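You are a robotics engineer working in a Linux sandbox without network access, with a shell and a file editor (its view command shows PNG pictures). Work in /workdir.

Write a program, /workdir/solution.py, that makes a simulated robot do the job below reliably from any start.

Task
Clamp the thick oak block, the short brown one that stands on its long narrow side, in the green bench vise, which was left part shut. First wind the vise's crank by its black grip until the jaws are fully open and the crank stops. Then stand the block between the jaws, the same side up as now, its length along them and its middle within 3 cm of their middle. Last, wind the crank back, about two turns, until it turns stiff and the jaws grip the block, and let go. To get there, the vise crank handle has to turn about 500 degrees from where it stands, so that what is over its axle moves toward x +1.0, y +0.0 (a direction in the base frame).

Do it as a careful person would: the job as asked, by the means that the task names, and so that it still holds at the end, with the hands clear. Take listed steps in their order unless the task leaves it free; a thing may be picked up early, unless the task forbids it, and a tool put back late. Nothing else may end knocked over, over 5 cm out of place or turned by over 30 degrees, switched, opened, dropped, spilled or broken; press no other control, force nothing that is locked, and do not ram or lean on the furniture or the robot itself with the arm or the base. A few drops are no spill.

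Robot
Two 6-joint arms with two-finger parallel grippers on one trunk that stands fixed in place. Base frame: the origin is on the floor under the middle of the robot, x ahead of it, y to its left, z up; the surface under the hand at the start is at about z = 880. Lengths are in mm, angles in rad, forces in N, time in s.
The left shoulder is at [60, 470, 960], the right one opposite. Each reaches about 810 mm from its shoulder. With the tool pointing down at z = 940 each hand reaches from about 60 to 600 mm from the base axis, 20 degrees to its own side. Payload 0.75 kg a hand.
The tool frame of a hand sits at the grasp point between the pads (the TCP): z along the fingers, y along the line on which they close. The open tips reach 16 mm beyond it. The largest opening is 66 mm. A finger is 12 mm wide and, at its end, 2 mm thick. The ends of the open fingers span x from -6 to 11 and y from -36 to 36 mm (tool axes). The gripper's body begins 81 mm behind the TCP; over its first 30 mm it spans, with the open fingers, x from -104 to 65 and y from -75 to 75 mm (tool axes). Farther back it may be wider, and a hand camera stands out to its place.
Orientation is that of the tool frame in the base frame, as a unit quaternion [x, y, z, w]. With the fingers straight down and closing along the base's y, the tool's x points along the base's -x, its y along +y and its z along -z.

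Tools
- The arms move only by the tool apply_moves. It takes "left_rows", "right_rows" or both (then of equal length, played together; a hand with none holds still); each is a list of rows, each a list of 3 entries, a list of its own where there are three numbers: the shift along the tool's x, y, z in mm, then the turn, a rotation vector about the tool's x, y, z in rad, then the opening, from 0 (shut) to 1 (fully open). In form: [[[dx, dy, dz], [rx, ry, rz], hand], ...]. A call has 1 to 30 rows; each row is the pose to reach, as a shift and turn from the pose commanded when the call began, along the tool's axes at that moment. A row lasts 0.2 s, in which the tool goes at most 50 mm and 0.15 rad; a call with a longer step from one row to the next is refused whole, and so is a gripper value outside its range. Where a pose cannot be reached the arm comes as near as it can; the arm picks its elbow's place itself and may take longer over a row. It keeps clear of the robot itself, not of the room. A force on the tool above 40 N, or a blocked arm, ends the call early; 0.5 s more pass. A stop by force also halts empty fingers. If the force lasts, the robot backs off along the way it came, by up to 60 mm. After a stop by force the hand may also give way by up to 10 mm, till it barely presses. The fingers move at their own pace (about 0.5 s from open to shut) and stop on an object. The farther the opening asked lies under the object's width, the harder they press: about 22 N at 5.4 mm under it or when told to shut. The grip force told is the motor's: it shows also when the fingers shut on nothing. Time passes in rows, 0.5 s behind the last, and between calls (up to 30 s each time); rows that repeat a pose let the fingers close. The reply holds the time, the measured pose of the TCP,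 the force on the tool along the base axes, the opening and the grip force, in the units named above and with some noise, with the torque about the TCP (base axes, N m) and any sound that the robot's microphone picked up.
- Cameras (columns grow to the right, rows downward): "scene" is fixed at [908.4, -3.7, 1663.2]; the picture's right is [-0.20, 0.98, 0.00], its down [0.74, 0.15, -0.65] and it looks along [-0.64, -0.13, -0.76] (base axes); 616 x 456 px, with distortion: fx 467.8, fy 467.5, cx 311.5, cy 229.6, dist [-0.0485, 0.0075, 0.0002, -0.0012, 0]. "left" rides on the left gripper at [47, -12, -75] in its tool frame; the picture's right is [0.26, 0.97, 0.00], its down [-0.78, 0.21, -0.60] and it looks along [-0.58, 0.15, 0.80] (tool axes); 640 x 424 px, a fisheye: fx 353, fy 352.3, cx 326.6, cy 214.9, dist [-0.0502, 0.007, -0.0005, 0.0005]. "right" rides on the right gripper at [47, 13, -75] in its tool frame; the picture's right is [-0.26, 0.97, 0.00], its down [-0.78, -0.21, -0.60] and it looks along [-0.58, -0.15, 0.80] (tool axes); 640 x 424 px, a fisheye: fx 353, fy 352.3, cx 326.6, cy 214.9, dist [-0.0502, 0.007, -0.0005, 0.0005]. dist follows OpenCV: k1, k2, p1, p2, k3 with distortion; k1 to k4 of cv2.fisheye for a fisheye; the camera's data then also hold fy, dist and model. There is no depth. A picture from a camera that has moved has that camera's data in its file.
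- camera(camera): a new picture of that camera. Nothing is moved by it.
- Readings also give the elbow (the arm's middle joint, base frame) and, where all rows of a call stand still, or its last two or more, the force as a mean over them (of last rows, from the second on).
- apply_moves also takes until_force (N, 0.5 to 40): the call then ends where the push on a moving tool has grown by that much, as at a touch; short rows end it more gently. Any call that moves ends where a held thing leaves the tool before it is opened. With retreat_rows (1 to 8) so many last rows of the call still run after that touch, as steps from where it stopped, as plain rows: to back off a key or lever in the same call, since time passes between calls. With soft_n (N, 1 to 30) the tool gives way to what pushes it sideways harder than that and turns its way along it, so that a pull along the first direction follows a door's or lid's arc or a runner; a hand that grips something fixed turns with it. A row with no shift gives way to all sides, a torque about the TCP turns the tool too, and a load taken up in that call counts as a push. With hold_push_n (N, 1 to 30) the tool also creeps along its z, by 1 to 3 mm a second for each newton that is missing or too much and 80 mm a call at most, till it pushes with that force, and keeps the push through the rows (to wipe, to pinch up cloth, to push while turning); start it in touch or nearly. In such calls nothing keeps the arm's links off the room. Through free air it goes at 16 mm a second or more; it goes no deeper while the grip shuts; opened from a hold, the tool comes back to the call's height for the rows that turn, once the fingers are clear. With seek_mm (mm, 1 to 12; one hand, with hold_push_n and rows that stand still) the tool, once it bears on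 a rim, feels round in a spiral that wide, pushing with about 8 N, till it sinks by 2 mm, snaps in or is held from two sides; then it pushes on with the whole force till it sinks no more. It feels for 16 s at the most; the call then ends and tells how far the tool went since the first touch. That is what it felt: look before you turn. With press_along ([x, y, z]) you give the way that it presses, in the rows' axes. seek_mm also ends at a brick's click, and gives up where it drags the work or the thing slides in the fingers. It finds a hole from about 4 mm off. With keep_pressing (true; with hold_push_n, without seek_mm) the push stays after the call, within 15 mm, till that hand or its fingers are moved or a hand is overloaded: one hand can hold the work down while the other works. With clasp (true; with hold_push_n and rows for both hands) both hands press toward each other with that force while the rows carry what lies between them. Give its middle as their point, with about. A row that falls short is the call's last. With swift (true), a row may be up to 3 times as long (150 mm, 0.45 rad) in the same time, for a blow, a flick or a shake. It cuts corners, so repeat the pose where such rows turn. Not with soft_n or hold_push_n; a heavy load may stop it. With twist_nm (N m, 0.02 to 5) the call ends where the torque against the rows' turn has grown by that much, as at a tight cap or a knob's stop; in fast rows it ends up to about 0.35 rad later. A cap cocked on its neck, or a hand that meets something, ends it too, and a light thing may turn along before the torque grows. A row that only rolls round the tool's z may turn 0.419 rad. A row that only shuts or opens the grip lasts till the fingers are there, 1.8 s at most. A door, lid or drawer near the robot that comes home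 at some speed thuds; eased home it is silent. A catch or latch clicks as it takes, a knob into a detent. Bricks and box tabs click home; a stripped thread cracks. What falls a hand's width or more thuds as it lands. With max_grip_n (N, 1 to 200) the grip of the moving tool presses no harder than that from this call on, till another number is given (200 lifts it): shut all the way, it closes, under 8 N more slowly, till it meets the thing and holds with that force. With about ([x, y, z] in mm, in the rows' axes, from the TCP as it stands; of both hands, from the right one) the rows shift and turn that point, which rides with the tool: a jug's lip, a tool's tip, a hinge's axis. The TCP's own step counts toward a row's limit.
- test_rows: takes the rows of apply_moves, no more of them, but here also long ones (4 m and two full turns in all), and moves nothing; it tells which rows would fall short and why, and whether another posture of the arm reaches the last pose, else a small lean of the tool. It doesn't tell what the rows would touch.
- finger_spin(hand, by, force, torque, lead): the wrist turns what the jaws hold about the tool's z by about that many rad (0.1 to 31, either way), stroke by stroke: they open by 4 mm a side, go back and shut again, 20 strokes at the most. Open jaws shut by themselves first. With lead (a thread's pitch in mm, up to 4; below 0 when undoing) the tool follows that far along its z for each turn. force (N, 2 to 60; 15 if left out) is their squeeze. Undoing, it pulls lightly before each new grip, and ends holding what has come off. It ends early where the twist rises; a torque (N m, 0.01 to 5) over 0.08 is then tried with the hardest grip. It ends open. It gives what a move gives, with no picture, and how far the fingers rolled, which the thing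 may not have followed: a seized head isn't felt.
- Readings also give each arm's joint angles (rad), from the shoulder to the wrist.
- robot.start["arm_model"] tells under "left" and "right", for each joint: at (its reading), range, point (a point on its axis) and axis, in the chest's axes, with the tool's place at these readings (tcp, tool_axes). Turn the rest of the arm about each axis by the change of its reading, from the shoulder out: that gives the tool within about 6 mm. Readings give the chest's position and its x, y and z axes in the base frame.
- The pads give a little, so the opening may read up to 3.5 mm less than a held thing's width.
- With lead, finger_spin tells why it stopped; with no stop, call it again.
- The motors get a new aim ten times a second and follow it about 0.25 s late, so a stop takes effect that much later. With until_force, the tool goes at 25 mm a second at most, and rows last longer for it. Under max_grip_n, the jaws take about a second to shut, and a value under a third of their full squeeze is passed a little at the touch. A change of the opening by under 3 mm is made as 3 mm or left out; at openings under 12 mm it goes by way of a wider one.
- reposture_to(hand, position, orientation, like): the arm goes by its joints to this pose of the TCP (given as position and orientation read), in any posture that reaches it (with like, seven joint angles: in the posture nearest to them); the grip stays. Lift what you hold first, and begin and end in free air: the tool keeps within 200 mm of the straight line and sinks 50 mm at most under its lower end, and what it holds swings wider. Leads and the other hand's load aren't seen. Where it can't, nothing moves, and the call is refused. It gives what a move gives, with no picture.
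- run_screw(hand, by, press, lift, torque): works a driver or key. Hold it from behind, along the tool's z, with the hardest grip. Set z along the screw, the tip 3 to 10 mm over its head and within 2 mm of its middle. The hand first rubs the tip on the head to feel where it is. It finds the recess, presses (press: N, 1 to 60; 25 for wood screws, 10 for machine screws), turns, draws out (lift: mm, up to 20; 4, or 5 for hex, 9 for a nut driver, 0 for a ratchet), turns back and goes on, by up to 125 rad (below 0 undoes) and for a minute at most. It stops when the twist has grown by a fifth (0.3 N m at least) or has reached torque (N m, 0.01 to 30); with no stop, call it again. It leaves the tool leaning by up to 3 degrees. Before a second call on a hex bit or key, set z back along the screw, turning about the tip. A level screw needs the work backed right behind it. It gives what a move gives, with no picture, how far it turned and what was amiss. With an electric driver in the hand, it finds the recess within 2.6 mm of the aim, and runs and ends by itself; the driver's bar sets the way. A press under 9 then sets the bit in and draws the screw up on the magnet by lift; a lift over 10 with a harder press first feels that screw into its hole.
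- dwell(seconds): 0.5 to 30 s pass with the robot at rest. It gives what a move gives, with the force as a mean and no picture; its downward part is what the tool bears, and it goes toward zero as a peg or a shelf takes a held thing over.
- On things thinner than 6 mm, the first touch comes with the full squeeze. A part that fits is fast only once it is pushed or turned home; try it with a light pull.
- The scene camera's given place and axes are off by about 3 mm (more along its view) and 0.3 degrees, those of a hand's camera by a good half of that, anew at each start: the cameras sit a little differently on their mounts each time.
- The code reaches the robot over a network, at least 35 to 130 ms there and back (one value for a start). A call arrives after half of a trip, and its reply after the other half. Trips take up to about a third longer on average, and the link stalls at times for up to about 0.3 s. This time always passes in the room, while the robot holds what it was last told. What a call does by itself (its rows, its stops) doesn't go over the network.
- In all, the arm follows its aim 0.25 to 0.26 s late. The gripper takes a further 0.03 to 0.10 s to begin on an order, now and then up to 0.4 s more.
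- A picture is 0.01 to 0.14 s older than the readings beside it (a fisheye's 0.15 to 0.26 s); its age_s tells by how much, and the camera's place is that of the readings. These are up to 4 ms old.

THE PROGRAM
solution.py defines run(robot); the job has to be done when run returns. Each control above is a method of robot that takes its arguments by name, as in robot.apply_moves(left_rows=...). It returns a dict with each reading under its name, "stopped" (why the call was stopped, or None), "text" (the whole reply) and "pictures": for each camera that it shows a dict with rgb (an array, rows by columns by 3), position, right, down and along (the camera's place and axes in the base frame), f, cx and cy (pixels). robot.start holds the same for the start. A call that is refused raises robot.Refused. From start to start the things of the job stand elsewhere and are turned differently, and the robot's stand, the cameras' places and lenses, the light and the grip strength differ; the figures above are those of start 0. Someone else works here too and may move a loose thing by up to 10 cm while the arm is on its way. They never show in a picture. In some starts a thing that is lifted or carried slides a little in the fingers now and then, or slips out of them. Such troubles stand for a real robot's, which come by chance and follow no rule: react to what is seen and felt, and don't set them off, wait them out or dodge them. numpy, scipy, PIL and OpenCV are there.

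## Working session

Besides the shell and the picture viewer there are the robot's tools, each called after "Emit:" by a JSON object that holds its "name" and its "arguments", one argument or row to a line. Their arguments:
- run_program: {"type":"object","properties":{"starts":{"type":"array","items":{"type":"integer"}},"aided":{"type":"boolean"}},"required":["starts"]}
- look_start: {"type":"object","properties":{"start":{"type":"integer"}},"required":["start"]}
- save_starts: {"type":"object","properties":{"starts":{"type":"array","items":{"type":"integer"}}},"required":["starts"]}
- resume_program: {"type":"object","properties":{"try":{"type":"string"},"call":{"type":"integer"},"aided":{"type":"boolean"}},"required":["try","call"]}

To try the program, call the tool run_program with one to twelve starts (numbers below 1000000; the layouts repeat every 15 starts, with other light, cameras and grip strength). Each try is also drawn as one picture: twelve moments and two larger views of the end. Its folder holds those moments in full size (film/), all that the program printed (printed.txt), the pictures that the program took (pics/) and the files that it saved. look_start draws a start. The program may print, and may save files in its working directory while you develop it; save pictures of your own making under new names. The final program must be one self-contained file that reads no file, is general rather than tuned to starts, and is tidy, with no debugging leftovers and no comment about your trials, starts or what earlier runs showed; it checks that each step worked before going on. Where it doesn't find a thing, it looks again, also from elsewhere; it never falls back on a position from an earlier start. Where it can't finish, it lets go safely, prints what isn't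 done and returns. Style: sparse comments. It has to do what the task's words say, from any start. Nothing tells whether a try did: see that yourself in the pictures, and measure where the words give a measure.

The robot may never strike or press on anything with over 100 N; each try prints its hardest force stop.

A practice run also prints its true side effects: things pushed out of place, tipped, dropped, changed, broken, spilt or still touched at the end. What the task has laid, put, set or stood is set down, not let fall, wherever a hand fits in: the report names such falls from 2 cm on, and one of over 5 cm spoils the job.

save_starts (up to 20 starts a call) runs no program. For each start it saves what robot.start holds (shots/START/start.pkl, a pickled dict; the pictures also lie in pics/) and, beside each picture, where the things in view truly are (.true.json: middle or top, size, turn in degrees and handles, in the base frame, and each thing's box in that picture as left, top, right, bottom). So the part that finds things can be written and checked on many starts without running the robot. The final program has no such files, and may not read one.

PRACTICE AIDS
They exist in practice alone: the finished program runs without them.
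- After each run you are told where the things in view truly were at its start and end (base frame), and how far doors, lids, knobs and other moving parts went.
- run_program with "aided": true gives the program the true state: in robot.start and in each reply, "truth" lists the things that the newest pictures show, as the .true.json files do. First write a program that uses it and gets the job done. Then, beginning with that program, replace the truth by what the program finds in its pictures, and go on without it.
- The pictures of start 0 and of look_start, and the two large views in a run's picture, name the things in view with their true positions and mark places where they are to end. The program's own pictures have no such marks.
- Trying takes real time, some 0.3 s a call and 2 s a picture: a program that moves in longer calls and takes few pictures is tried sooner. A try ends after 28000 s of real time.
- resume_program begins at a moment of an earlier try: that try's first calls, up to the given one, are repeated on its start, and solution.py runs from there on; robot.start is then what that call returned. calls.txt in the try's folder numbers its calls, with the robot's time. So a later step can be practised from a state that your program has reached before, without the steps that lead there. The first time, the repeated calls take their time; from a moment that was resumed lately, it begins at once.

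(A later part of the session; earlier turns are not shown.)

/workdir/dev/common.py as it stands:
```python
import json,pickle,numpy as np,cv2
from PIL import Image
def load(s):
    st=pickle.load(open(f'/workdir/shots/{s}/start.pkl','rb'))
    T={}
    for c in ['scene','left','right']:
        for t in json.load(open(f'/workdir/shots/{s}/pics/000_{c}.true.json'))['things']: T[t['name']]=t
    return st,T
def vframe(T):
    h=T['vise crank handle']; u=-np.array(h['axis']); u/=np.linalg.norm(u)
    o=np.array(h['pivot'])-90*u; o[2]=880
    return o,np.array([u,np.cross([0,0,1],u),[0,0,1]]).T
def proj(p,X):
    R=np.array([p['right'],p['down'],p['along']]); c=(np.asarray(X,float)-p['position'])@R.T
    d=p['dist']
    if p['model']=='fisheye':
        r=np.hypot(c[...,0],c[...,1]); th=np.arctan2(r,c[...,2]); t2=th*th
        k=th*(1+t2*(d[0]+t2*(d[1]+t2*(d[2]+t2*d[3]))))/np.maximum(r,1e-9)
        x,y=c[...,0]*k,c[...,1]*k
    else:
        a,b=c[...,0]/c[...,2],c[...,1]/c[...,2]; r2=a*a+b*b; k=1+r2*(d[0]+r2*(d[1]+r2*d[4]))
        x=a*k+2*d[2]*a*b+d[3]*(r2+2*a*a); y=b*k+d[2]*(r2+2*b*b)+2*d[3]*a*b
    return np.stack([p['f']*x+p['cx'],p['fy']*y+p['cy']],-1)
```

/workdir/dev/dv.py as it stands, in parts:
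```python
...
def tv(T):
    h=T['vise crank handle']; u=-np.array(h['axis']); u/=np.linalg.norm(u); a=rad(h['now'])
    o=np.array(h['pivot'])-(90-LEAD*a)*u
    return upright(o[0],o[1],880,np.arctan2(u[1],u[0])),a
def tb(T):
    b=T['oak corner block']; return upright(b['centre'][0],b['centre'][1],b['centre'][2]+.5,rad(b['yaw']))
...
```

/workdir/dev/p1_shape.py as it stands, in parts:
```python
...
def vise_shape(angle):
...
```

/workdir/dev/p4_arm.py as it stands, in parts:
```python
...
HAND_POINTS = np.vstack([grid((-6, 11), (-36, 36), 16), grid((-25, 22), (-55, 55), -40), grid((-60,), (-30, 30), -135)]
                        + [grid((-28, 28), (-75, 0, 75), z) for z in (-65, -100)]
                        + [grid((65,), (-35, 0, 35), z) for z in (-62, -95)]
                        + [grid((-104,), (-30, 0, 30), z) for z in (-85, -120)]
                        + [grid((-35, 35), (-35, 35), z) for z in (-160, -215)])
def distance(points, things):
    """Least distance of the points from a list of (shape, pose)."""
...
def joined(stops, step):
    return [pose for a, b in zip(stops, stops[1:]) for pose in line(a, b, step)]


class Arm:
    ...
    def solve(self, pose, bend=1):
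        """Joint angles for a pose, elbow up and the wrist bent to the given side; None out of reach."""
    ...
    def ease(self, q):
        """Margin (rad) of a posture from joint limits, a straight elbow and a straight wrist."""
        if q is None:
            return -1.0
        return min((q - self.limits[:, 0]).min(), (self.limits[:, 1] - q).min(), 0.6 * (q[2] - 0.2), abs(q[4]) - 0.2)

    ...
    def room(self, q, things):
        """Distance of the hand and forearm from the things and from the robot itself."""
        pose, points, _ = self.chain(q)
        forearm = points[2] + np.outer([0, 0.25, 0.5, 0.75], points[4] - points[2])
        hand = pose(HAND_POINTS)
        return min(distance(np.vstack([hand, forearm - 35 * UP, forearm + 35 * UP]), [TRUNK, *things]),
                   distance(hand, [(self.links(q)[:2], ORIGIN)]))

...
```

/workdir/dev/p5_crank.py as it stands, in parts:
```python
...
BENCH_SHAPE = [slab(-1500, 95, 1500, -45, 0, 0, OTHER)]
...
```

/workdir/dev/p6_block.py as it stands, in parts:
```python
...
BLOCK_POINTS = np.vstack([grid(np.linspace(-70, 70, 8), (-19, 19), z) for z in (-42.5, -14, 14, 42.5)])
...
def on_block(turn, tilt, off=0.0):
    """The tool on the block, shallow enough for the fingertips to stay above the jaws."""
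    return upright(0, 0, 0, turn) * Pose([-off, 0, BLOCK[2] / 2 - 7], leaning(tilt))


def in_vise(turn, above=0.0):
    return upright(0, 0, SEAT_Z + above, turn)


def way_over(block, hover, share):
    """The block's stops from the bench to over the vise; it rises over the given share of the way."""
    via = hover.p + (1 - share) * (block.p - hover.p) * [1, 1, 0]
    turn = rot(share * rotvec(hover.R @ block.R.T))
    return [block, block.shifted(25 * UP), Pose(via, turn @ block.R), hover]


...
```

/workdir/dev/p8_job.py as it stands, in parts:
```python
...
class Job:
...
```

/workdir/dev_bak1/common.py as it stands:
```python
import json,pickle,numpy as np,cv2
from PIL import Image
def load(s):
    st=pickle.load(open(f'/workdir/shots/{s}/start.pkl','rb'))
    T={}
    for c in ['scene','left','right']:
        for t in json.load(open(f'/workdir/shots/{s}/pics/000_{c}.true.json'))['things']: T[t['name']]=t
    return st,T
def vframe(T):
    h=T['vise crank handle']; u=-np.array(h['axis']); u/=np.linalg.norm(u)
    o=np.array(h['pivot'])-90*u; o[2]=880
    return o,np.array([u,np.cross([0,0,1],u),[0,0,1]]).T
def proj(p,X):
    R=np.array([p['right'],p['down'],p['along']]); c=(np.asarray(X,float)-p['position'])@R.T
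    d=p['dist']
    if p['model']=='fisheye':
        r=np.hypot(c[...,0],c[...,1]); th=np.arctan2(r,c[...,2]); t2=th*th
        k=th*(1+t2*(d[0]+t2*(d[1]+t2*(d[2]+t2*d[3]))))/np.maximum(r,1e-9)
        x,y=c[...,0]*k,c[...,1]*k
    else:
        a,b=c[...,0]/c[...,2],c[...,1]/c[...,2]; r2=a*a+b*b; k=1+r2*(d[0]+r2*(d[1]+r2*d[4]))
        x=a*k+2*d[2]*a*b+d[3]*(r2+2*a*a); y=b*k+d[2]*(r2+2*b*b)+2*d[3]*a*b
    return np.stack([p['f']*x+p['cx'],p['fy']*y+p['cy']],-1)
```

Emit:
{"name": "run_program", "arguments": {
  "starts": [0],
  "aided": true
}}

```text
start 0: the program ran to its end; ended at 477 s after 310 calls; force stops 0; side effects: none; picture: runs/007_start0/film.png
truly, at the start (base frame, mm): vise crank handle middle [358.0, -59.0, 925.0], turned to 500.0 degrees (shut 0.0, open 2880.0); oak corner block middle [605.0, -222.0, 922.0], turned 0.0 degrees; vise jaws top [370.0, -203.0, 960.0], turned 180.0 degrees; vise sliding jaw middle [370.0, -175.0, 960.0], slid to 8.3 (shut 0.0, open 48.0)
truly, at the end (base frame, mm): vise crank handle middle [364.0, -63.0, 958.0], turned to 738.3 degrees (shut 0.0, open 2880.0); oak corner block middle [371.0, -201.0, 1003.0], turned 0.0 degrees; wood glue bottle middle [370.0, -670.0, 962.0], turned 160.0 degrees; vise sliding jaw middle [370.0, -179.0, 960.0], slid to 12.3 (shut 0.0, open 48.0); masking tape roll middle [310.0, -810.0, 898.0], turned 0.0 degrees
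truly, parts that move: vise crank handle turns from 0 (shut) to 2880 (open) degrees: 500 at the start, -0 to 742.7 on the way, 738.3 at the end; vise sliding jaw slides from 0 (shut) to 48 (open) mm: 8.3 at the start, 0 to 12.4 on the way, 12.3 at the end
ent 741 done 737.8 lead 3.0 push 14 [14.1 -9.7  4.1] 19.3 [3.9 0.2 1.2] 738.3
    sent 744 done 738.4 lead 5.4 push 17 [ 17.  -12.6   3.6] 19.3 [7.  0.9 2.7] 738.4
    sent 747 done 739.1 lead 7.7 push 20 [ 21.  -17.    2.9] 19.3 [9.9 1.  4.3] 738.4
    sent 750 done 739.7 lead 10.1 push 23 [ 23.7 -18.4   5.3] 19.3 [12.8  1.   5.8] 738.4
    sent 753 done 741.0 lead 11.7 push 21 [ 21.7 -16.    4.3] 17.5 [14.9  1.6  6.5] 738.2
    sent 756 done 744.2 lead 11.6 push 21 [ 21.7 -15.2   5. ] 16.0 [15.   2.5  5.6] 738.1
    sent 759 done 745.3 lead 13.4 push 22 [ 22.6 -16.    6.3] 15.8 [17.   2.5  7.4] 739.1
    sent 762 done 749.8 lead 12.0 push 16 [ 17.5 -10.8   2.8] 15.1 [15.8  3.9  5.8] 740.0
    sent 765 done 750.6 lead 14.2 push 22 [ 22.8 -12.4   5.5] 14.2 [18.6  4.   6.9] 739.7
    sent 768 done 753.0 lead 14.8 push 21 [ 23.5 -12.    4.3] 13.5 [20.2  4.4  6.3] 739.6
    sent 771 done 753.3 lead 17.5 push 22 [23.3 -9.3  6. ] 13.1 [23.2  4.6  8.4] 739.8
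    sent 774 done 755.2 lead 18.6 push 22 [ 23.9 -13.2   5.5] 12.8 [24.6  5.3  9.3] 740.4
    sent 777 done 756.7 lead 20.0 push 25 [ 27.4 -16.4   6.1] 12.4 [26.6  5.7 10.1] 741.0
    sent 780 done 759.5 lead 20.2 push 24 [ 26.1 -12.7   6.4] 11.7 [27.7  6.7  9.8] 741.6
  sight 33 m 0.40 n 213 grip 0.27 ang 739.0 (was 759.5) true 739.5 err [3.6 9.8 3.3] [-0.8 -0.4  0.9]
  take 739.02 60 65.47 off [1.9 0.9 0.2] [ 0.7  0.6  1.4  1.5  1.3 -0.8]
    sent 742 done 739.2 lead 2.8 push 14 [ 14.  -11.7   3.6] 19.3 [3.7 0.4 1.3] 739.4
    sent 745 done 739.6 lead 5.4 push 16 [ 16.  -13.3   3.4] 19.3 [7.2 0.5 2.5] 739.4
    sent 748 done 740.3 lead 7.7 push 17 [ 18.1 -14.2   2.8] 19.3 [10.1  1.   4. ] 739.4
    sent 751 done 740.5 lead 10.5 push 21 [ 21.4 -17.5   3.9] 19.3 [13.4  1.2  5.8] 739.5
    sent 754 done 742.5 lead 11.5 push 22 [ 22.4 -18.5   5.3] 17.5 [14.8  1.9  6.3] 739.1
    sent 757 done 745.1 lead 12.0 push 19 [ 20.1 -15.6   3.7] 15.8 [15.6  2.5  5.9] 738.9
    sent 760 done 747.7 lead 12.4 push 20 [ 20.9 -12.    4.5] 15.7 [16.4  3.4  5.7] 739.8
    sent 763 done 750.8 lead 12.2 push 21 [ 23.3 -16.3   4. ] 14.2 [17.   4.9  4.4] 739.5
    sent 766 done 753.0 lead 13.0 push 20 [ 22.9 -14.    3.1] 13.5 [18.7  5.4  4.3] 739.5
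    sent 769 done 754.7 lead 14.4 push 22 [ 24.6 -16.4   3.8] 12.8 [20.9  6.3  4.7] 739.8
    sent 772 done 755.4 lead 16.6 push 24 [ 26.9 -15.2   4.5] 12.6 [23.5  6.4  6.3] 740.2
    sent 775 done 756.0 lead 19.0 push 24 [ 27.  -14.4   4.6] 12.4 [26.3  6.8  8.1] 740.6
shut True 756.01
```

```bash
cd /workdir/runs/007_start0; cat printed.txt | cut -c1-230 | awk 'NR>28' | head -150
```

```text
    sent 16 done 21.1 lead 5.1 push 15 [-17.4  10.4   2.8] 18.4 [-7.3 -1.4 -0.9] 21.6
    sent 12 done 17.5 lead 5.2 push 15 [-17.4  10.9   4.2] 18.4 [-7.5 -1.5 -0.3] 18.0
  sight 6 m 0.46 n 223 grip 0.62 ang 19.0 (was 17.5) true 19.3 err [2.4 8.5 1.9] [-0.4  0.1  0.5]
  take 19.04 60 -2.53 off [-0.7  0.6 -0.4] [ 0.8  0.3  1.7  1.2  0.6 -1.6]
    sent 8 done 13.8 lead 5.8 push 13 [-12.6   6.   -3.3] 18.2 [-7.8 -0.2 -1.8] 13.9
    sent 5 done 11.6 lead 6.6 push 16 [-15.5   8.7  -5.3] 18.2 [-8.9 -0.6 -1.4] 11.5
    sent 2 done 8.0 lead 6.0 push 19 [-18.8  13.6  -2.7] 18.2 [-8.2 -0.8 -0.3] 7.8
    sent -1 done 5.4 lead 6.4 push 17 [-16.9  12.4  -2. ] 18.2 [-8.7 -0.9  0.2] 5.3
    sent -4 done 1.9 lead 5.9 push 18 [-18.2  11.   -2.6] 18.2 [-8.1 -0.9  0.7] 1.9
    sent -7 done 0.2 lead 7.2 push 19 [-19.2  10.2  -1.6] 18.2 [-9.8 -1.   1.3] -0.0
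    sent -10 done 0.2 lead 10.2 push 24 [-24.8  20.   -0.9] 17.8 [-13.9  -1.5   1.5] -0.0
    sent -13 done -0.1 lead 12.9 push 30 [-30.4  24.8  -0.6] 17.6 [-17.5  -2.    1.9] -0.0
open True -0.08
  cand s 25.7 m 0.51 n 67 [ 607.5 -230.4  922.5] 0.16 oak 1.00 0.00
  cand s 23.7 m 0.51 n 67 [ 607.3 -230.4  922.4] 179.91 oak 1.00 0.01
  cand s 16.9 m 0.38 n 65 [ 517.5 -103.3  922. ] 10.6 oak 1.00 -0.00
  cand s 15.8 m 0.42 n 54 [ 716.8 -371.8  922.7] 2.7 oak 1.00 -0.00
plan merit,side,turn,tilt,off,end,share,ease,room,gap 0.45 right 0 20 0 3.14 0.4 0.38 58.56 25.5
  block 8 right s 52.3 m 0.53 n 131 oak 1.00 0.02 [ 609.5 -216.7  920.6] [-0.5 -1.2  3. ] true [605.0, -222.0, 922.0] 0.0
  block 9 right s 26.2 m 0.45 n 81 oak 1.00 0.04 [ 612.8 -221.3  919.5] [-1.1  0.8  2.3] true [605.0, -222.0, 922.0] 0.0
  block 10 right s 27.8 m 0.46 n 82 oak 1.00 0.05 [ 610.6 -221.6  919.8] [-1.5 -0.6  3.2] true [605.0, -222.0, 922.0] 0.0
grasp off [ 0.   1.9 -0.5] [ 610.6 -221.6  919.8] [ 0.5  0.7  0.9 -0.2  1.2  0.5]
width 37.6
post True [ 224.1 -117.3 1076.8]
carry [-0.5  0.1  4.2] [ 1.9 -0.8 16.9] 37.6 [604.0, -221.0, 952.0]
carry [-0.5 -0.8  4.4] [-4.2 -2.8 16.1] 37.6 [509.0, -215.0, 1090.0]
carry [-2.1 -0.4  0.1] [-2.4 -4.4  9.7] 37.6 [365.0, -204.0, 1086.0]
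  align 11 left m 0.35 n 378 ang 0 [-4.7  9.5 -5.9] [ 0.4  0.8 -1.1]
  held 11 left m 0.54 n 114 rel [-11.    2.3 206.2] [ 0.6 -0.8 -3.3] true [ -9.   5. 206.] -3.0 sd [0.5 0.7 0.4] [0.4 0.5 0.3] moved [ -0.2 -10.6   3.6]
  align 12 scene m 0.39 n 189 ang 0 [0.6 0.1 1. ] [-0.  0. -0.]
  held 12 scene m 0.48 n 40 rel [-10.    3.4 206.6] [ 0.2 -0.3 -3.1] true [-10.   5. 206.] -3.0 sd [0.4 0.6 0.4] [0.4 0.5 0.2] moved [-1.1  1.   0.4]
over 80.0 [ -3.3 -10.    4.1] x -32.98 12.97
  align 13 left m 0.35 n 377 ang 0 [-4.9  9.3 -5.8] [ 0.3  0.9 -1.1]
  held 13 left m 0.53 n 115 rel [  0.1   0.2 201.8] [ 0.3 -0.6  0.2] true [  1.   2. 202.] 0.0 sd [0.5 0.7 0.4] [0.4 0.5 0.3] moved [ 0.  -0.8 -0.6]
  align 14 scene m 0.38 n 190 ang 0 [0.6 0.2 1. ] [-0.  0. -0.]
  held 14 scene m 0.51 n 39 rel [  0.9   1.1 202.2] [ 0.  -0.   0.3] true [  1.   2. 202.] 0.0 sd [0.3 0.6 0.4] [0.4 0.5 0.2] moved [-0.9  0.8  0.4]
over 80.0 [-1.1  0.9 -0.3] x -18.54 20.3
  align 15 left m 0.35 n 377 ang 0 [-4.9  9.4 -5.9] [ 0.3  0.9 -1.1]
  held 15 left m 0.52 n 115 rel [  0.1   0.1 202. ] [ 0.3 -0.4  0. ] true [  1.   2. 202.] 0.0 sd [0.5 0.7 0.4] [0.4 0.5 0.3] moved [ 1.1 -0.8 -0.2]
  align 16 scene m 0.38 n 191 ang 0 [0.7 0.3 1. ] [-0.  0. -0.]
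  held 16 scene m 0.52 n 40 rel [  0.9   1.  202.4] [-0.   0.1  0.2] true [  1.   2. 202.] 0.0 sd [0.4 0.6 0.4] [0.4 0.4 0.2] moved [-0.9  0.8  0.4]
over 62.0 [-1.   0.9 17.9] x -18.3 20.2
  align 17 left m 0.35 n 334 ang -1 [-4.7  9.4 -6. ] [ 0.2  0.6 -1.1]
  held 17 left m 0.58 n 113 rel [ -1.5  -0.1 183.2] [ 0.5 -0.2 -0.2] true [ -0.   2. 183.] 0.0 sd [0.5 0.7 0.5] [0.4 0.5 0.3] moved [ 0.7 -0.9 -0.6]
  align 18 scene m 0.39 n 180 ang 0 [0.6 0.3 0.9] [-0.  0. -0.]
  held 18 scene m 0.56 n 39 rel [ -0.6   0.8 183.8] [ 0.1  0.4 -0. ] true [ -0.   2. 184.] 0.0 sd [0.4 0.6 0.4] [0.4 0.4 0.2] moved [-0.9  0.9  0.5]
over 62.0 [-0.8 -0.6 -0.7] x -19.92 18.65
down 50.0 [ 0.4  0.9 -0.1] [1.8 1.9 2.2] [-10.3 -12.9 -12.2] [370.0, -194.0, 1052.0]
down 38.5 [0.1 1.6 1.7] [1.6 0.3 0.5] [4.6 5.  4.8] [369.0, -193.0, 1042.0]
down 27.0 [-0.   1.2 -0.7] [ 1.6 -0.9  1.2] [4.5 4.3 4.5] [369.0, -193.0, 1028.0]
down 15.5 [-0.9  0.3 -1.6] [ 2.4 -1.3  2.8] [5.2 8.  4.2] [368.0, -194.0, 1016.0]
down 4.0 [ 0.6 -0.4  0.1] [ 1.9 -0.8  2.7] [3.8 5.  2. ] [370.0, -195.0, 1006.0]
seat [ 1.3 -0.6  0.5] [ 1.2 -0.5  1.2] [6.  8.5 5.9] [370.0, -195.0, 1003.0]
seat [ 2.4  0.3 -0.1] [ 0.5 -1.2 -3.3] [ 5.4  8.9 13.1] [371.0, -195.0, 1002.0]
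seat [ 3.   0.4 -0.3] [ 0.2 -1.1 -8.1] [ 4.6  6.3 17.1] [371.0, -195.0, 1003.0]
  align 19 left m 0.37 n 260 ang -0 [-4.6  9.3 -6.1] [ 0.3  0.7 -1.3]
  held 19 left m 0.55 n 84 rel [ -0.8  -3.2 122.2] [ 0.1  0.4 -0.1] true [ -0.  -1. 123.] 0.0 sd [1.5 1.1 1.1] [0.7 0.6 0.8] moved [ 0.2 -1.2  0. ]
  align 20 scene m 0.40 n 159 ang 0 [0.6 0.6 0.9] [-0.  0. -0.]
  held 20 scene m 0.59 n 30 rel [ -0.   -2.6 122.8] [-0.2  0.5  0.1] true [ -0.  -1. 123.] 0.0 sd [0.5 0.7 0.7] [0.6 0.5 0.4] moved [-0.6  0.7  0.6]
seated [ 2.6 -0.   0.3]
  sight 22 m 0.41 n 238 grip 0.44 ang 0.1 (was -0.1) true 0.1 err [7.9 2.2 3.5] [-0.4  0.1  1.6]
  sight 23 m 0.31 n 283 grip 0.37 ang 0.1 (was 0.1) true 0.1 err [6.6 1.6 0.6] [-0.5 -0.1  1. ]
  take 0.14 60 120.08 off [ 0.4  0.1 -0.7] [ 0.7  0.8  1.4  1.9  1.5 -0.1]
    sent 30 done 27.3 lead 2.9 push 11 [10.4 -3.9  3.4] 19.6 [3.4 0.2 2.5] 28.1
    sent 60 done 58.9 lead 1.2 push 7 [ 9.5 -1.7  2.1] 19.6 [0.8 0.6 1.6] 60.3
    sent 90 done 96.3 lead -6.1 push -2 [ 8.3 -4.  -1.3] 19.1 [ 0.2  1.3 -8.8] 97.6
    sent 120 done 125.6 lead -5.4 push -6 [ 9.6 -4.1 -0.2] 19.3 [ 4.4  2.6 -6.3] 126.9
    sent 125 done 128.5 lead -3.2 push -0 [ 0.   5.7 -0.3] 19.3 [ 2.9  2.9 -3.6] 129.7
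  sight 24 m 0.31 n 210 grip 0.39 ang 133.8 (was 128.5) true 131.7 err [5.  6.6 2.3] [-1.3  2.   1.5]
  take 133.79 70 111.53 off [ 0.2 -0.2  0.9] [ 0.8  0.9  1.7  2.1  1.5 -0.7]
    sent 164 done 160.8 lead 3.0 push 12 [-10.3   6.8   5.5] 19.3 [-3.6 -0.5  2. ] 159.8
    sent 194 done 191.0 lead 2.8 push 6 [-6.3  6.6  3. ] 19.3 [-4.  -1.4  0.9] 189.6
    sent 224 done 217.0 lead 6.8 push 3 [-4.3  4.4  0.5] 19.3 [-8.  -2.8 -4.8] 215.4
    sent 254 done 242.4 lead 11.4 push -1 [ 9.6 -6.1 -4.7] 18.7 [ -6.5  -3.5 -14.1] 241.0
    sent 265 done 251.5 lead 13.8 push 3 [ 15.2 -13.7  -8.4] 18.5 [ -4.8  -3.4 -18.3] 250.0
  sight 25 m 0.52 n 120 grip 0.50 ang 251.2 (was 251.5) true 251.7 err [6.9 9.6 3.2] [-0.8 -0.3  0.7]
  take 251.19 80 108.51 off [-0.5 -0.2 -0.2] [ 0.6  0.9  1.3  1.9  1.3 -0.4]
    sent 281 done 265.8 lead 15.4 push 9 [ 23.7 -18.4 -11.4] 19.3 [  2.1   0.2 -21.4] 264.0
    sent 311 done 300.5 lead 10.7 push 16 [ 22.2 -19.8  -6.3] 19.4 [  9.    0.7 -11.8] 298.1
    sent 341 done 333.4 lead 7.8 push 19 [ 21.6 -15.5  -1.1] 19.4 [10.3  1.5 -3.5] 330.7
    sent 371 done 364.9 lead 6.3 push 17 [ 17.3 -11.6   2.1] 19.4 [8.5 2.2 2.3] 362.1
    sent 380 done 373.1 lead 6.6 push 14 [13.8 -5.8  3.5] 19.4 [8.6 2.3 3.4] 370.5
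  sight 26 m 0.35 n 312 grip 0.34 ang 371.8 (was 373.1) true 371.5 err [6.6 8.1 2.5] [0.  0.1 1.2]
  take 371.81 60 121.94 off [-0.3 -0.6  0.2] [ 0.7  0.7  1.4  1.9  1.5 -0.2]
    sent 402 done 399.9 lead 1.9 push 10 [11.2 -5.2  2. ] 19.3 [ 1.7 -0.1  2. ] 400.5
    sent 432 done 433.2 lead -1.4 push 3 [ 9.2 -4.1  0.8] 19.3 [-1.4 -0.3 -1.6] 434.2
    sent 462 done 465.3 lead -3.5 push -3 [ 9.8 -7.6  0.1] 19.3 [ 0.2  0.  -5.1] 466.3
    sent 492 done 492.7 lead -0.8 push -1 [2.9 1.5 1.4] 19.3 [-0.   0.8 -1.6] 494.0
    sent 499 done 498.1 lead 0.7 push 0 [1.2 2.6 2. ] 19.3 [-1.5  0.7 -0.3] 499.6
  sight 27 m 0.32 n 190 grip 0.40 ang 500.4 (was 498.1) true 499.4 err [ 5.7 10.   2.5] [-0.2  0.6  1.2]
  take 500.37 70 101.92 off [-0.3 -1.2  0.6] [ 0.7  0.9  1.6  2.   1.4 -0.8]
    sent 530 done 528.1 lead 2.3 push 13 [-11.9   9.2   4.8] 19.4 [-3.  -1.   0.9] 528.7
    sent 560 done 557.3 lead 3.0 push 5 [-6.1  5.8  2.4] 19.4 [-4.2 -2.  -0.6] 558.1
    sent 590 done 582.9 lead 7.5 push 0 [ 0.8  1.5 -1.5] 19.1 [-7.4 -2.6 -7.3] 583.9
    sent 620 done 608.0 lead 12.4 push 0 [10.  -5.6 -4.5] 18.7 [ -4.8  -2.3 -16.6] 609.4
    sent 622 done 609.4 lead 12.9 push 3 [ 9.1 -5.2 -6.6] 18.5 [ -4.2  -2.3 -17.4] 610.9
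  sight 28 m 0.55 n 132 grip 0.55 ang 611.6 (was 609.4) true 612.1 err [7.  9.3 3. ] [-0.9 -0.3  0.7]
  take 611.64 80 110.57 off [ 0.9 -0.2  0.5] [ 0.6  0.9  1.3  1.9  1.3 -0.4]
    sent 642 done 624.3 lead 17.3 push 12 [ 23.2 -16.5 -13.8] 19.3 [  2.1   0.  -24.2] 623.6
    sent 672 done 659.1 lead 12.6 push 20 [ 28.4 -21.8  -7. ] 19.4 [ 10.3   0.6 -14.3] 657.9
    sent 702 done 693.9 lead 7.8 push 16 [ 18.6 -14.1   0.4] 19.6 [10.2  1.  -3.9] 692.6
    sent 712 done 706.8 lead 5.2 push 18 [ 18.8 -15.2   0.6] 19.8 [ 7.2  1.4 -1.1] 705.8
    sent 715 done 709.5 lead 5.5 push 17 [ 17.5 -13.8   2. ] 19.6 [ 7.7  1.4 -0.8] 708.5
    sent 718 done 712.6 lead 5.4 push 16 [ 16.6 -11.2   0.2] 19.6 [ 7.6  1.4 -0.3] 711.5
    sent 721 done 715.4 lead 5.6 push 14 [14.4 -9.5  0.3] 19.6 [7.8 1.7 0.1] 714.4
    sent 724 done 717.8 lead 6.2 push 14 [14.2 -6.2  0.9] 19.6 [8.7 1.5 0.3] 716.6
    sent 727 done 721.0 lead 6.0 push 13 [13.2 -6.6  0.4] 19.6 [8.3 1.7 1. ] 720.0
    sent 730 done 723.7 lead 6.3 push 15 [15.1 -5.8  0.6] 19.8 [8.8 1.8 1.2] 722.6
    sent 733 done 726.9 lead 6.1 push 15 [15.2 -8.1  0.5] 19.8 [8.4 2.  1.5] 725.6
    sent 736 done 729.3 lead 6.7 push 13 [13.7 -7.7  1.5] 19.8 [9.2 2.1 2. ] 728.0
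    sent 739 done 731.8 lead 7.2 push 14 [14.6 -8.6  1.9] 19.6 [9.7 2.1 2.8] 730.5
    sent 742 done 734.6 lead 7.4 push 15 [ 16.  -11.1   1.1] 19.6 [9.8 2.4 3.2] 733.3
    sent 742 done 734.9 lead 7.3 push 16 [ 16.4 -10.1   1.5] 19.6 [9.7 2.3 3.2] 733.6
  sight 29 m 0.39 n 260 grip 0.39 ang 733.7 (was 734.9) true 734.0 err [3.7 7.7 3.4] [-0.7 -0.1  0.6]
  take 733.69 60 60.09 off [ 0.4 -0.2 -0.6] [ 0.7  0.6  1.4  1.4  1.2 -0.8]
    sent 737 done 733.9 lead 2.8 push 17 [ 16.6 -13.6   4.6] 19.3 [3.7 0.3 1.1] 733.8
    sent 740 done 734.5 lead 5.2 push 18 [ 18.  -13.4   3.5] 18.5 [7.1 0.6 1.6] 733.9
    sent 743 done 735.8 lead 6.9 push 20 [ 19.5 -14.3   4.9] 18.0 [9.3 0.8 2.4] 734.3
    sent 746 done 737.9 lead 7.8 push 20 [ 20.5 -16.8   2.4] 17.8 [10.5  1.2  2.8] 736.0
    sent 749 done 740.0 lead 8.7 push 21 [ 21.8 -15.3   4.6] 16.4 [12.1  1.3  2.2] 735.9
    sent 752 done 741.7 lead 10.0 push 21 [ 21.8 -16.7   4.4] 16.4 [13.6  1.5  3.4] 737.3
    sent 755 done 743.4 lead 11.3 push 23 [ 24.2 -20.1   4.6] 16.2 [15.2  1.7  4.5] 739.0
    sent 758 done 744.6 lead 13.1 push 24 [ 24.8 -19.4   4.3] 16.2 [17.4  2.3  5.6] 739.5
    sent 761 done 745.5 lead 15.2 push 25 [ 25.8 -20.3   6.1] 15.8 [20.1  3.1  6.8] 739.9
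    sent 764 done 747.4 lead 16.3 push 26 [ 27.  -16.9   5. ] 15.3 [21.7  4.1  7. ] 740.3
    sent 767 done 748.7 lead 18.0 push 27 [ 27.9 -18.5   6.7] 14.9 [23.6  4.9  8.4] 740.9
    sent 770 done 750.6 lead 19.1 push 27 [ 28.2 -16.4   6.2] 14.2 [25.5  5.8  8.4] 741.2
    sent 773 done 752.1 lead 20.6 push 27 [ 28.6 -15.3   6.7] 13.7 [27.7  7.   8.8] 741.6
    sent 776 done 753.4 lead 22.3 push 28 [ 29.4 -12.8   6.7] 13.1 [30.   7.7  9.6] 742.0
    sent 779 done 757.1 lead 21.5 push 27 [ 29.9 -11.1   6.7] 12.1 [31.5  8.6  7.2] 742.7
    sent 782 done 761.5 lead 20.2 push 22 [ 27.9 -10.6   2.7] 9.5 [33.7 10.6  3.8] 742.6
left REPLY ['stopped in row 1 (left hand): the held thing left the tool; the commanded pose is now the measured one']
  sight 30 m 0.40 n 203 grip 0.29 ang 740.8 (was 761.5) true 741.9 err [2.7 9.8 2.9] [-0.9 -0.6  1.1]
  take 740.78 60 63.53 off [ 0.9  0.5 -1. ] [ 0.7  0.6  1.4  1.5  1.2 -0.8]
    sent 744 done 741.1 lead 2.7 push 13 [13.9 -9.2  2.2] 18.5 [3.4 0.3 1.5] 741.8
    sent 747 done 741.6 lead 5.2 push 15 [ 15.7 -10.6   3.1] 18.5 [6.6 0.4 3.1] 741.7
    sent 750 done 742.1 lead 7.7 push 19 [ 19.2 -14.2   4.3] 17.5 [9.8 0.8 4.1] 741.1
    sent 753 done 742.6 lead 10.2 push 19 [ 19.7 -13.4   3.5] 17.5 [12.9  1.   5.9] 741.1
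    sent 756 done 743.9 lead 11.9 push 20 [ 21.2 -14.1   4.2] 15.8 [15.4  1.7  6.2] 739.5
    sent 759 done 745.2 lead 13.6 push 22 [ 22.1 -12.3   5.3] 15.8 [17.4  1.9  7.1] 739.6
    sent 762 done 749.4 lead 12.4 push 21 [ 22.3 -13.2   3.9] 14.0 [17.2  3.3  4.7] 739.3
    sent 765 done 750.7 lead 14.1 push 21 [ 22.2 -11.5   5.1] 13.7 [19.5  3.5  5.4] 739.5
    sent 768 done 753.3 lead 14.5 push 22 [ 24.6 -13.3   3.6] 12.8 [20.8  4.2  5. ] 739.9
    sent 771 done 755.2 lead 15.6 push 20 [ 22.6 -12.5   4.4] 12.2 [22.6  5.   5.4] 740.4
    sent 774 done 756.4 lead 17.4 push 24 [ 28.  -14.8   3.9] 11.9 [25.   5.3  6.6] 740.8
  sight 31 m 0.40 n 209 grip 0.30 ang 739.3 (was 756.4) true 739.8 err [3.8 9.7 3.2] [-0.7 -0.6  0.8]
  take 739.28 60 68.63 off [1.1 0.5 0.2] [ 0.7  0.6  1.4  1.5  1.3 -0.7]
    sent 742 done 739.6 lead 2.6 push 15 [ 15.1 -11.6   3.2] 19.1 [3.5 0.5 1.1] 739.6
    sent 745 done 740.0 lead 5.3 push 15 [ 15.9 -11.3   2.5] 18.9 [6.9 0.6 2.8] 739.6
    sent 748 done 740.7 lead 7.6 push 18 [ 18.1 -13.9   4.2] 18.7 [9.8 0.7 4.1] 739.6
```

View /workdir/runs/007_start0/film.png

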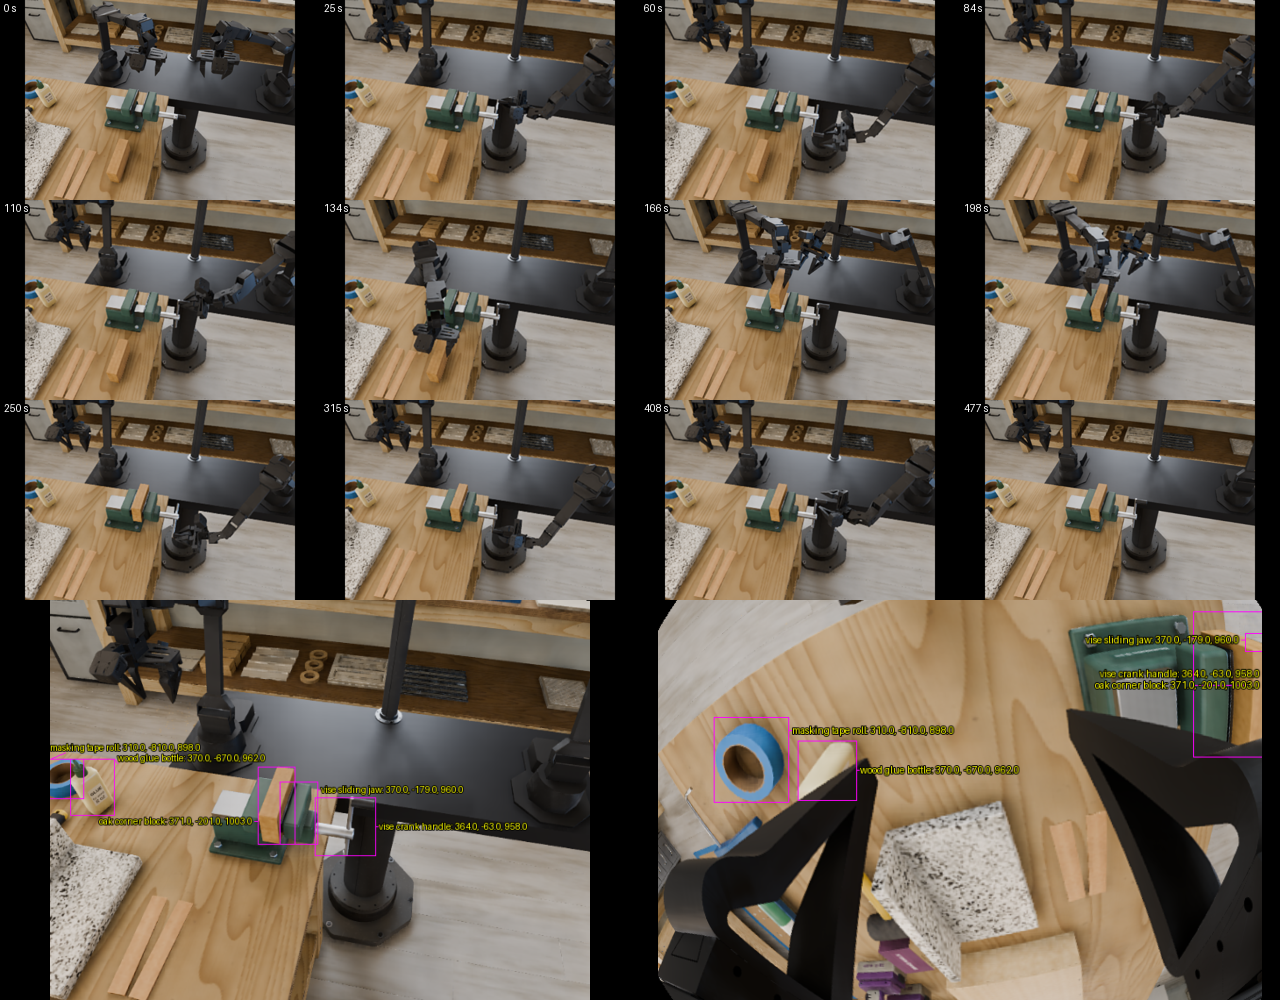

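```bash
cd /workdir/dev; cat > t11.py <<'EOF'
from dv import *
class Rb: pass
np.set_printoptions(precision=2)
st,T=load(14); V,a=tv(T); rb=Rb(); rb.start=st; j=Job(rb); j.vise=V; B=tb(T); arm=j.arms[0]; vs=[(vise_shape(0),V)]
for tilt in (60,65,70,75):
    grip=on_block(0,tilt); hover=V*in_vise(-np.pi/2,80); ends=[p*grip for p in (B,hover,V*in_vise(-np.pi/2))]
    print(tilt,arm.room(arm.solve(ends[0]),[*vs,(BENCH_SHAPE,V)]),distance(ends[2](HAND_POINTS[4:]),vs))
    for share in (0,.2,.4,.6,.8):
        path=joined(way_over(B,hover,share),30.)
        print('  ',share,np.array([arm.ease(arm.solve(p*grip)) for p in path]),np.array([distance(p(np.vstack([BLOCK_POINTS, grip(HAND_POINTS)])),vs) for p in path]).round())
EOF
python3 t11.py
```

```text
60 16.215868058249438 24.44744111674231
   0 [ 0.28  0.22  0.12 -1.   -1.   -1.   -1.   -1.   -1.   -1.    0.05  0.1   0.1   0.06 -1.  ] [ 41.  58.  79.  88. 103. 122.  98.  71.  46.  27.  26.  26.  26.  26.  27.]
   0.2 [ 0.28  0.25  0.2   0.12 -1.   -1.   -1.   -1.    0.04  0.09  0.1   0.06 -1.  ] [41. 52. 59. 62. 77. 76. 50. 29. 26. 26. 26. 26. 27.]
   0.4 [ 0.28  0.28  0.27  0.24  0.2   0.12 -1.   -1.    0.08  0.1   0.09  0.05 -1.  ] [41. 45. 44. 38. 51. 38. 33. 26. 26. 26. 26. 26. 27.]
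   0.6 [ 0.28  0.3   0.3   0.3   0.28  0.24  0.19  0.08  0.1   0.09  0.05 -1.  ] [41. 40. 34. 22. 28. 14.  6. 26. 26. 26. 26. 27.]
   0.8 [ 0.28  0.31  0.32  0.33  0.33  0.31  0.29  0.25  0.2   0.09  0.05 -1.  ] [41. 36. 33. 11. 17. 10. -3. -0. 11. 26. 26. 27.]
65 2.5630443501411264 20.465959154821576
   0 [ 0.29  0.27  0.2   0.07 -1.   -1.   -1.   -1.    0.06  0.14  0.18  0.19  0.19  0.16  0.12] [ 28.  45.  67.  85.  98. 116.  98.  71.  46.  27.  26.  26.  26.  26.  27.]
   0.2 [ 0.29  0.3   0.26  0.21  0.11 -1.   -1.    0.13  0.17  0.19  0.19  0.17  0.12] [28. 39. 59. 57. 69. 76. 50. 29. 26. 26. 26. 26. 27.]
   0.4 [0.29 0.32 0.31 0.29 0.26 0.21 0.12 0.16 0.18 0.19 0.18 0.16 0.12] [28. 31. 45. 33. 41. 38. 33. 26. 26. 26. 26. 26. 27.]
   0.6 [0.29 0.33 0.34 0.34 0.32 0.29 0.25 0.18 0.19 0.18 0.16 0.12] [28. 26. 36. 16. 26. 14.  6. 26. 26. 26. 26. 27.]
   0.8 [0.29 0.34 0.36 0.36 0.36 0.35 0.33 0.3  0.25 0.18 0.16 0.12] [28. 22. 34. 12. 10. 10. -3. -0. 11. 26. 26. 27.]
70 -8.533492450105541 16.5075680757368
   0 [ 0.29  0.31  0.26  0.18 -1.   -1.   -1.    0.11  0.18  0.22  0.24  0.25  0.25  0.23  0.19] [  9.  35.  54.  77.  94. 110.  92.  71.  46.  27.  26.  26.  26.  26.  27.]
   0.2 [0.29 0.33 0.31 0.27 0.2  0.08 0.18 0.22 0.24 0.25 0.25 0.23 0.19] [ 9. 26. 45. 55. 63. 76. 50. 29. 26. 26. 26. 26. 27.]
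   0.4 [0.29 0.34 0.35 0.33 0.31 0.27 0.21 0.24 0.25 0.25 0.24 0.22 0.19] [ 9. 18. 35. 31. 33. 38. 33. 26. 26. 26. 26. 26. 27.]
   0.6 [0.29 0.34 0.37 0.37 0.36 0.34 0.3  0.25 0.25 0.24 0.22 0.19] [ 9. 13. 29. 16. 17. 14.  6. 26. 26. 26. 26. 27.]
   0.8 [0.29 0.34 0.38 0.39 0.39 0.38 0.36 0.34 0.3  0.24 0.22 0.19] [ 9.  9. 20. 14. -0.  4. -3. -0. 11. 26. 26. 27.]
75 -13.699154100427393 12.602393625741342
   0 [ 0.28  0.31  0.3   0.24  0.15 -1.    0.12  0.21  0.25  0.28  0.3   0.3   0.29  0.27  0.24] [ -7.  17.  42.  64.  89. 106.  86.  71.  46.  27.  26.  26.  26.  26.  27.]
   0.2 [0.28 0.32 0.34 0.31 0.26 0.19 0.25 0.28 0.29 0.3  0.29 0.27 0.24] [-7. 17. 31. 55. 58. 73. 50. 29. 26. 26. 26. 26. 27.]
   0.4 [0.28 0.33 0.37 0.37 0.35 0.32 0.27 0.29 0.3  0.3  0.29 0.27 0.24] [-7. 12. 21. 33. 26. 38. 33. 26. 26. 26. 26. 26. 27.]
   0.6 [0.28 0.33 0.38 0.4  0.39 0.37 0.34 0.3  0.3  0.29 0.27 0.24] [-7.  7. 15. 19.  7. 14.  6. 26. 26. 26. 26. 27.]
   0.8 [0.28 0.33 0.37 0.4  0.42 0.41 0.39 0.37 0.34 0.29 0.27 0.24] [-7.  5.  6. 17. -6.  4. -3. -0. 11. 26. 26. 27.]
```

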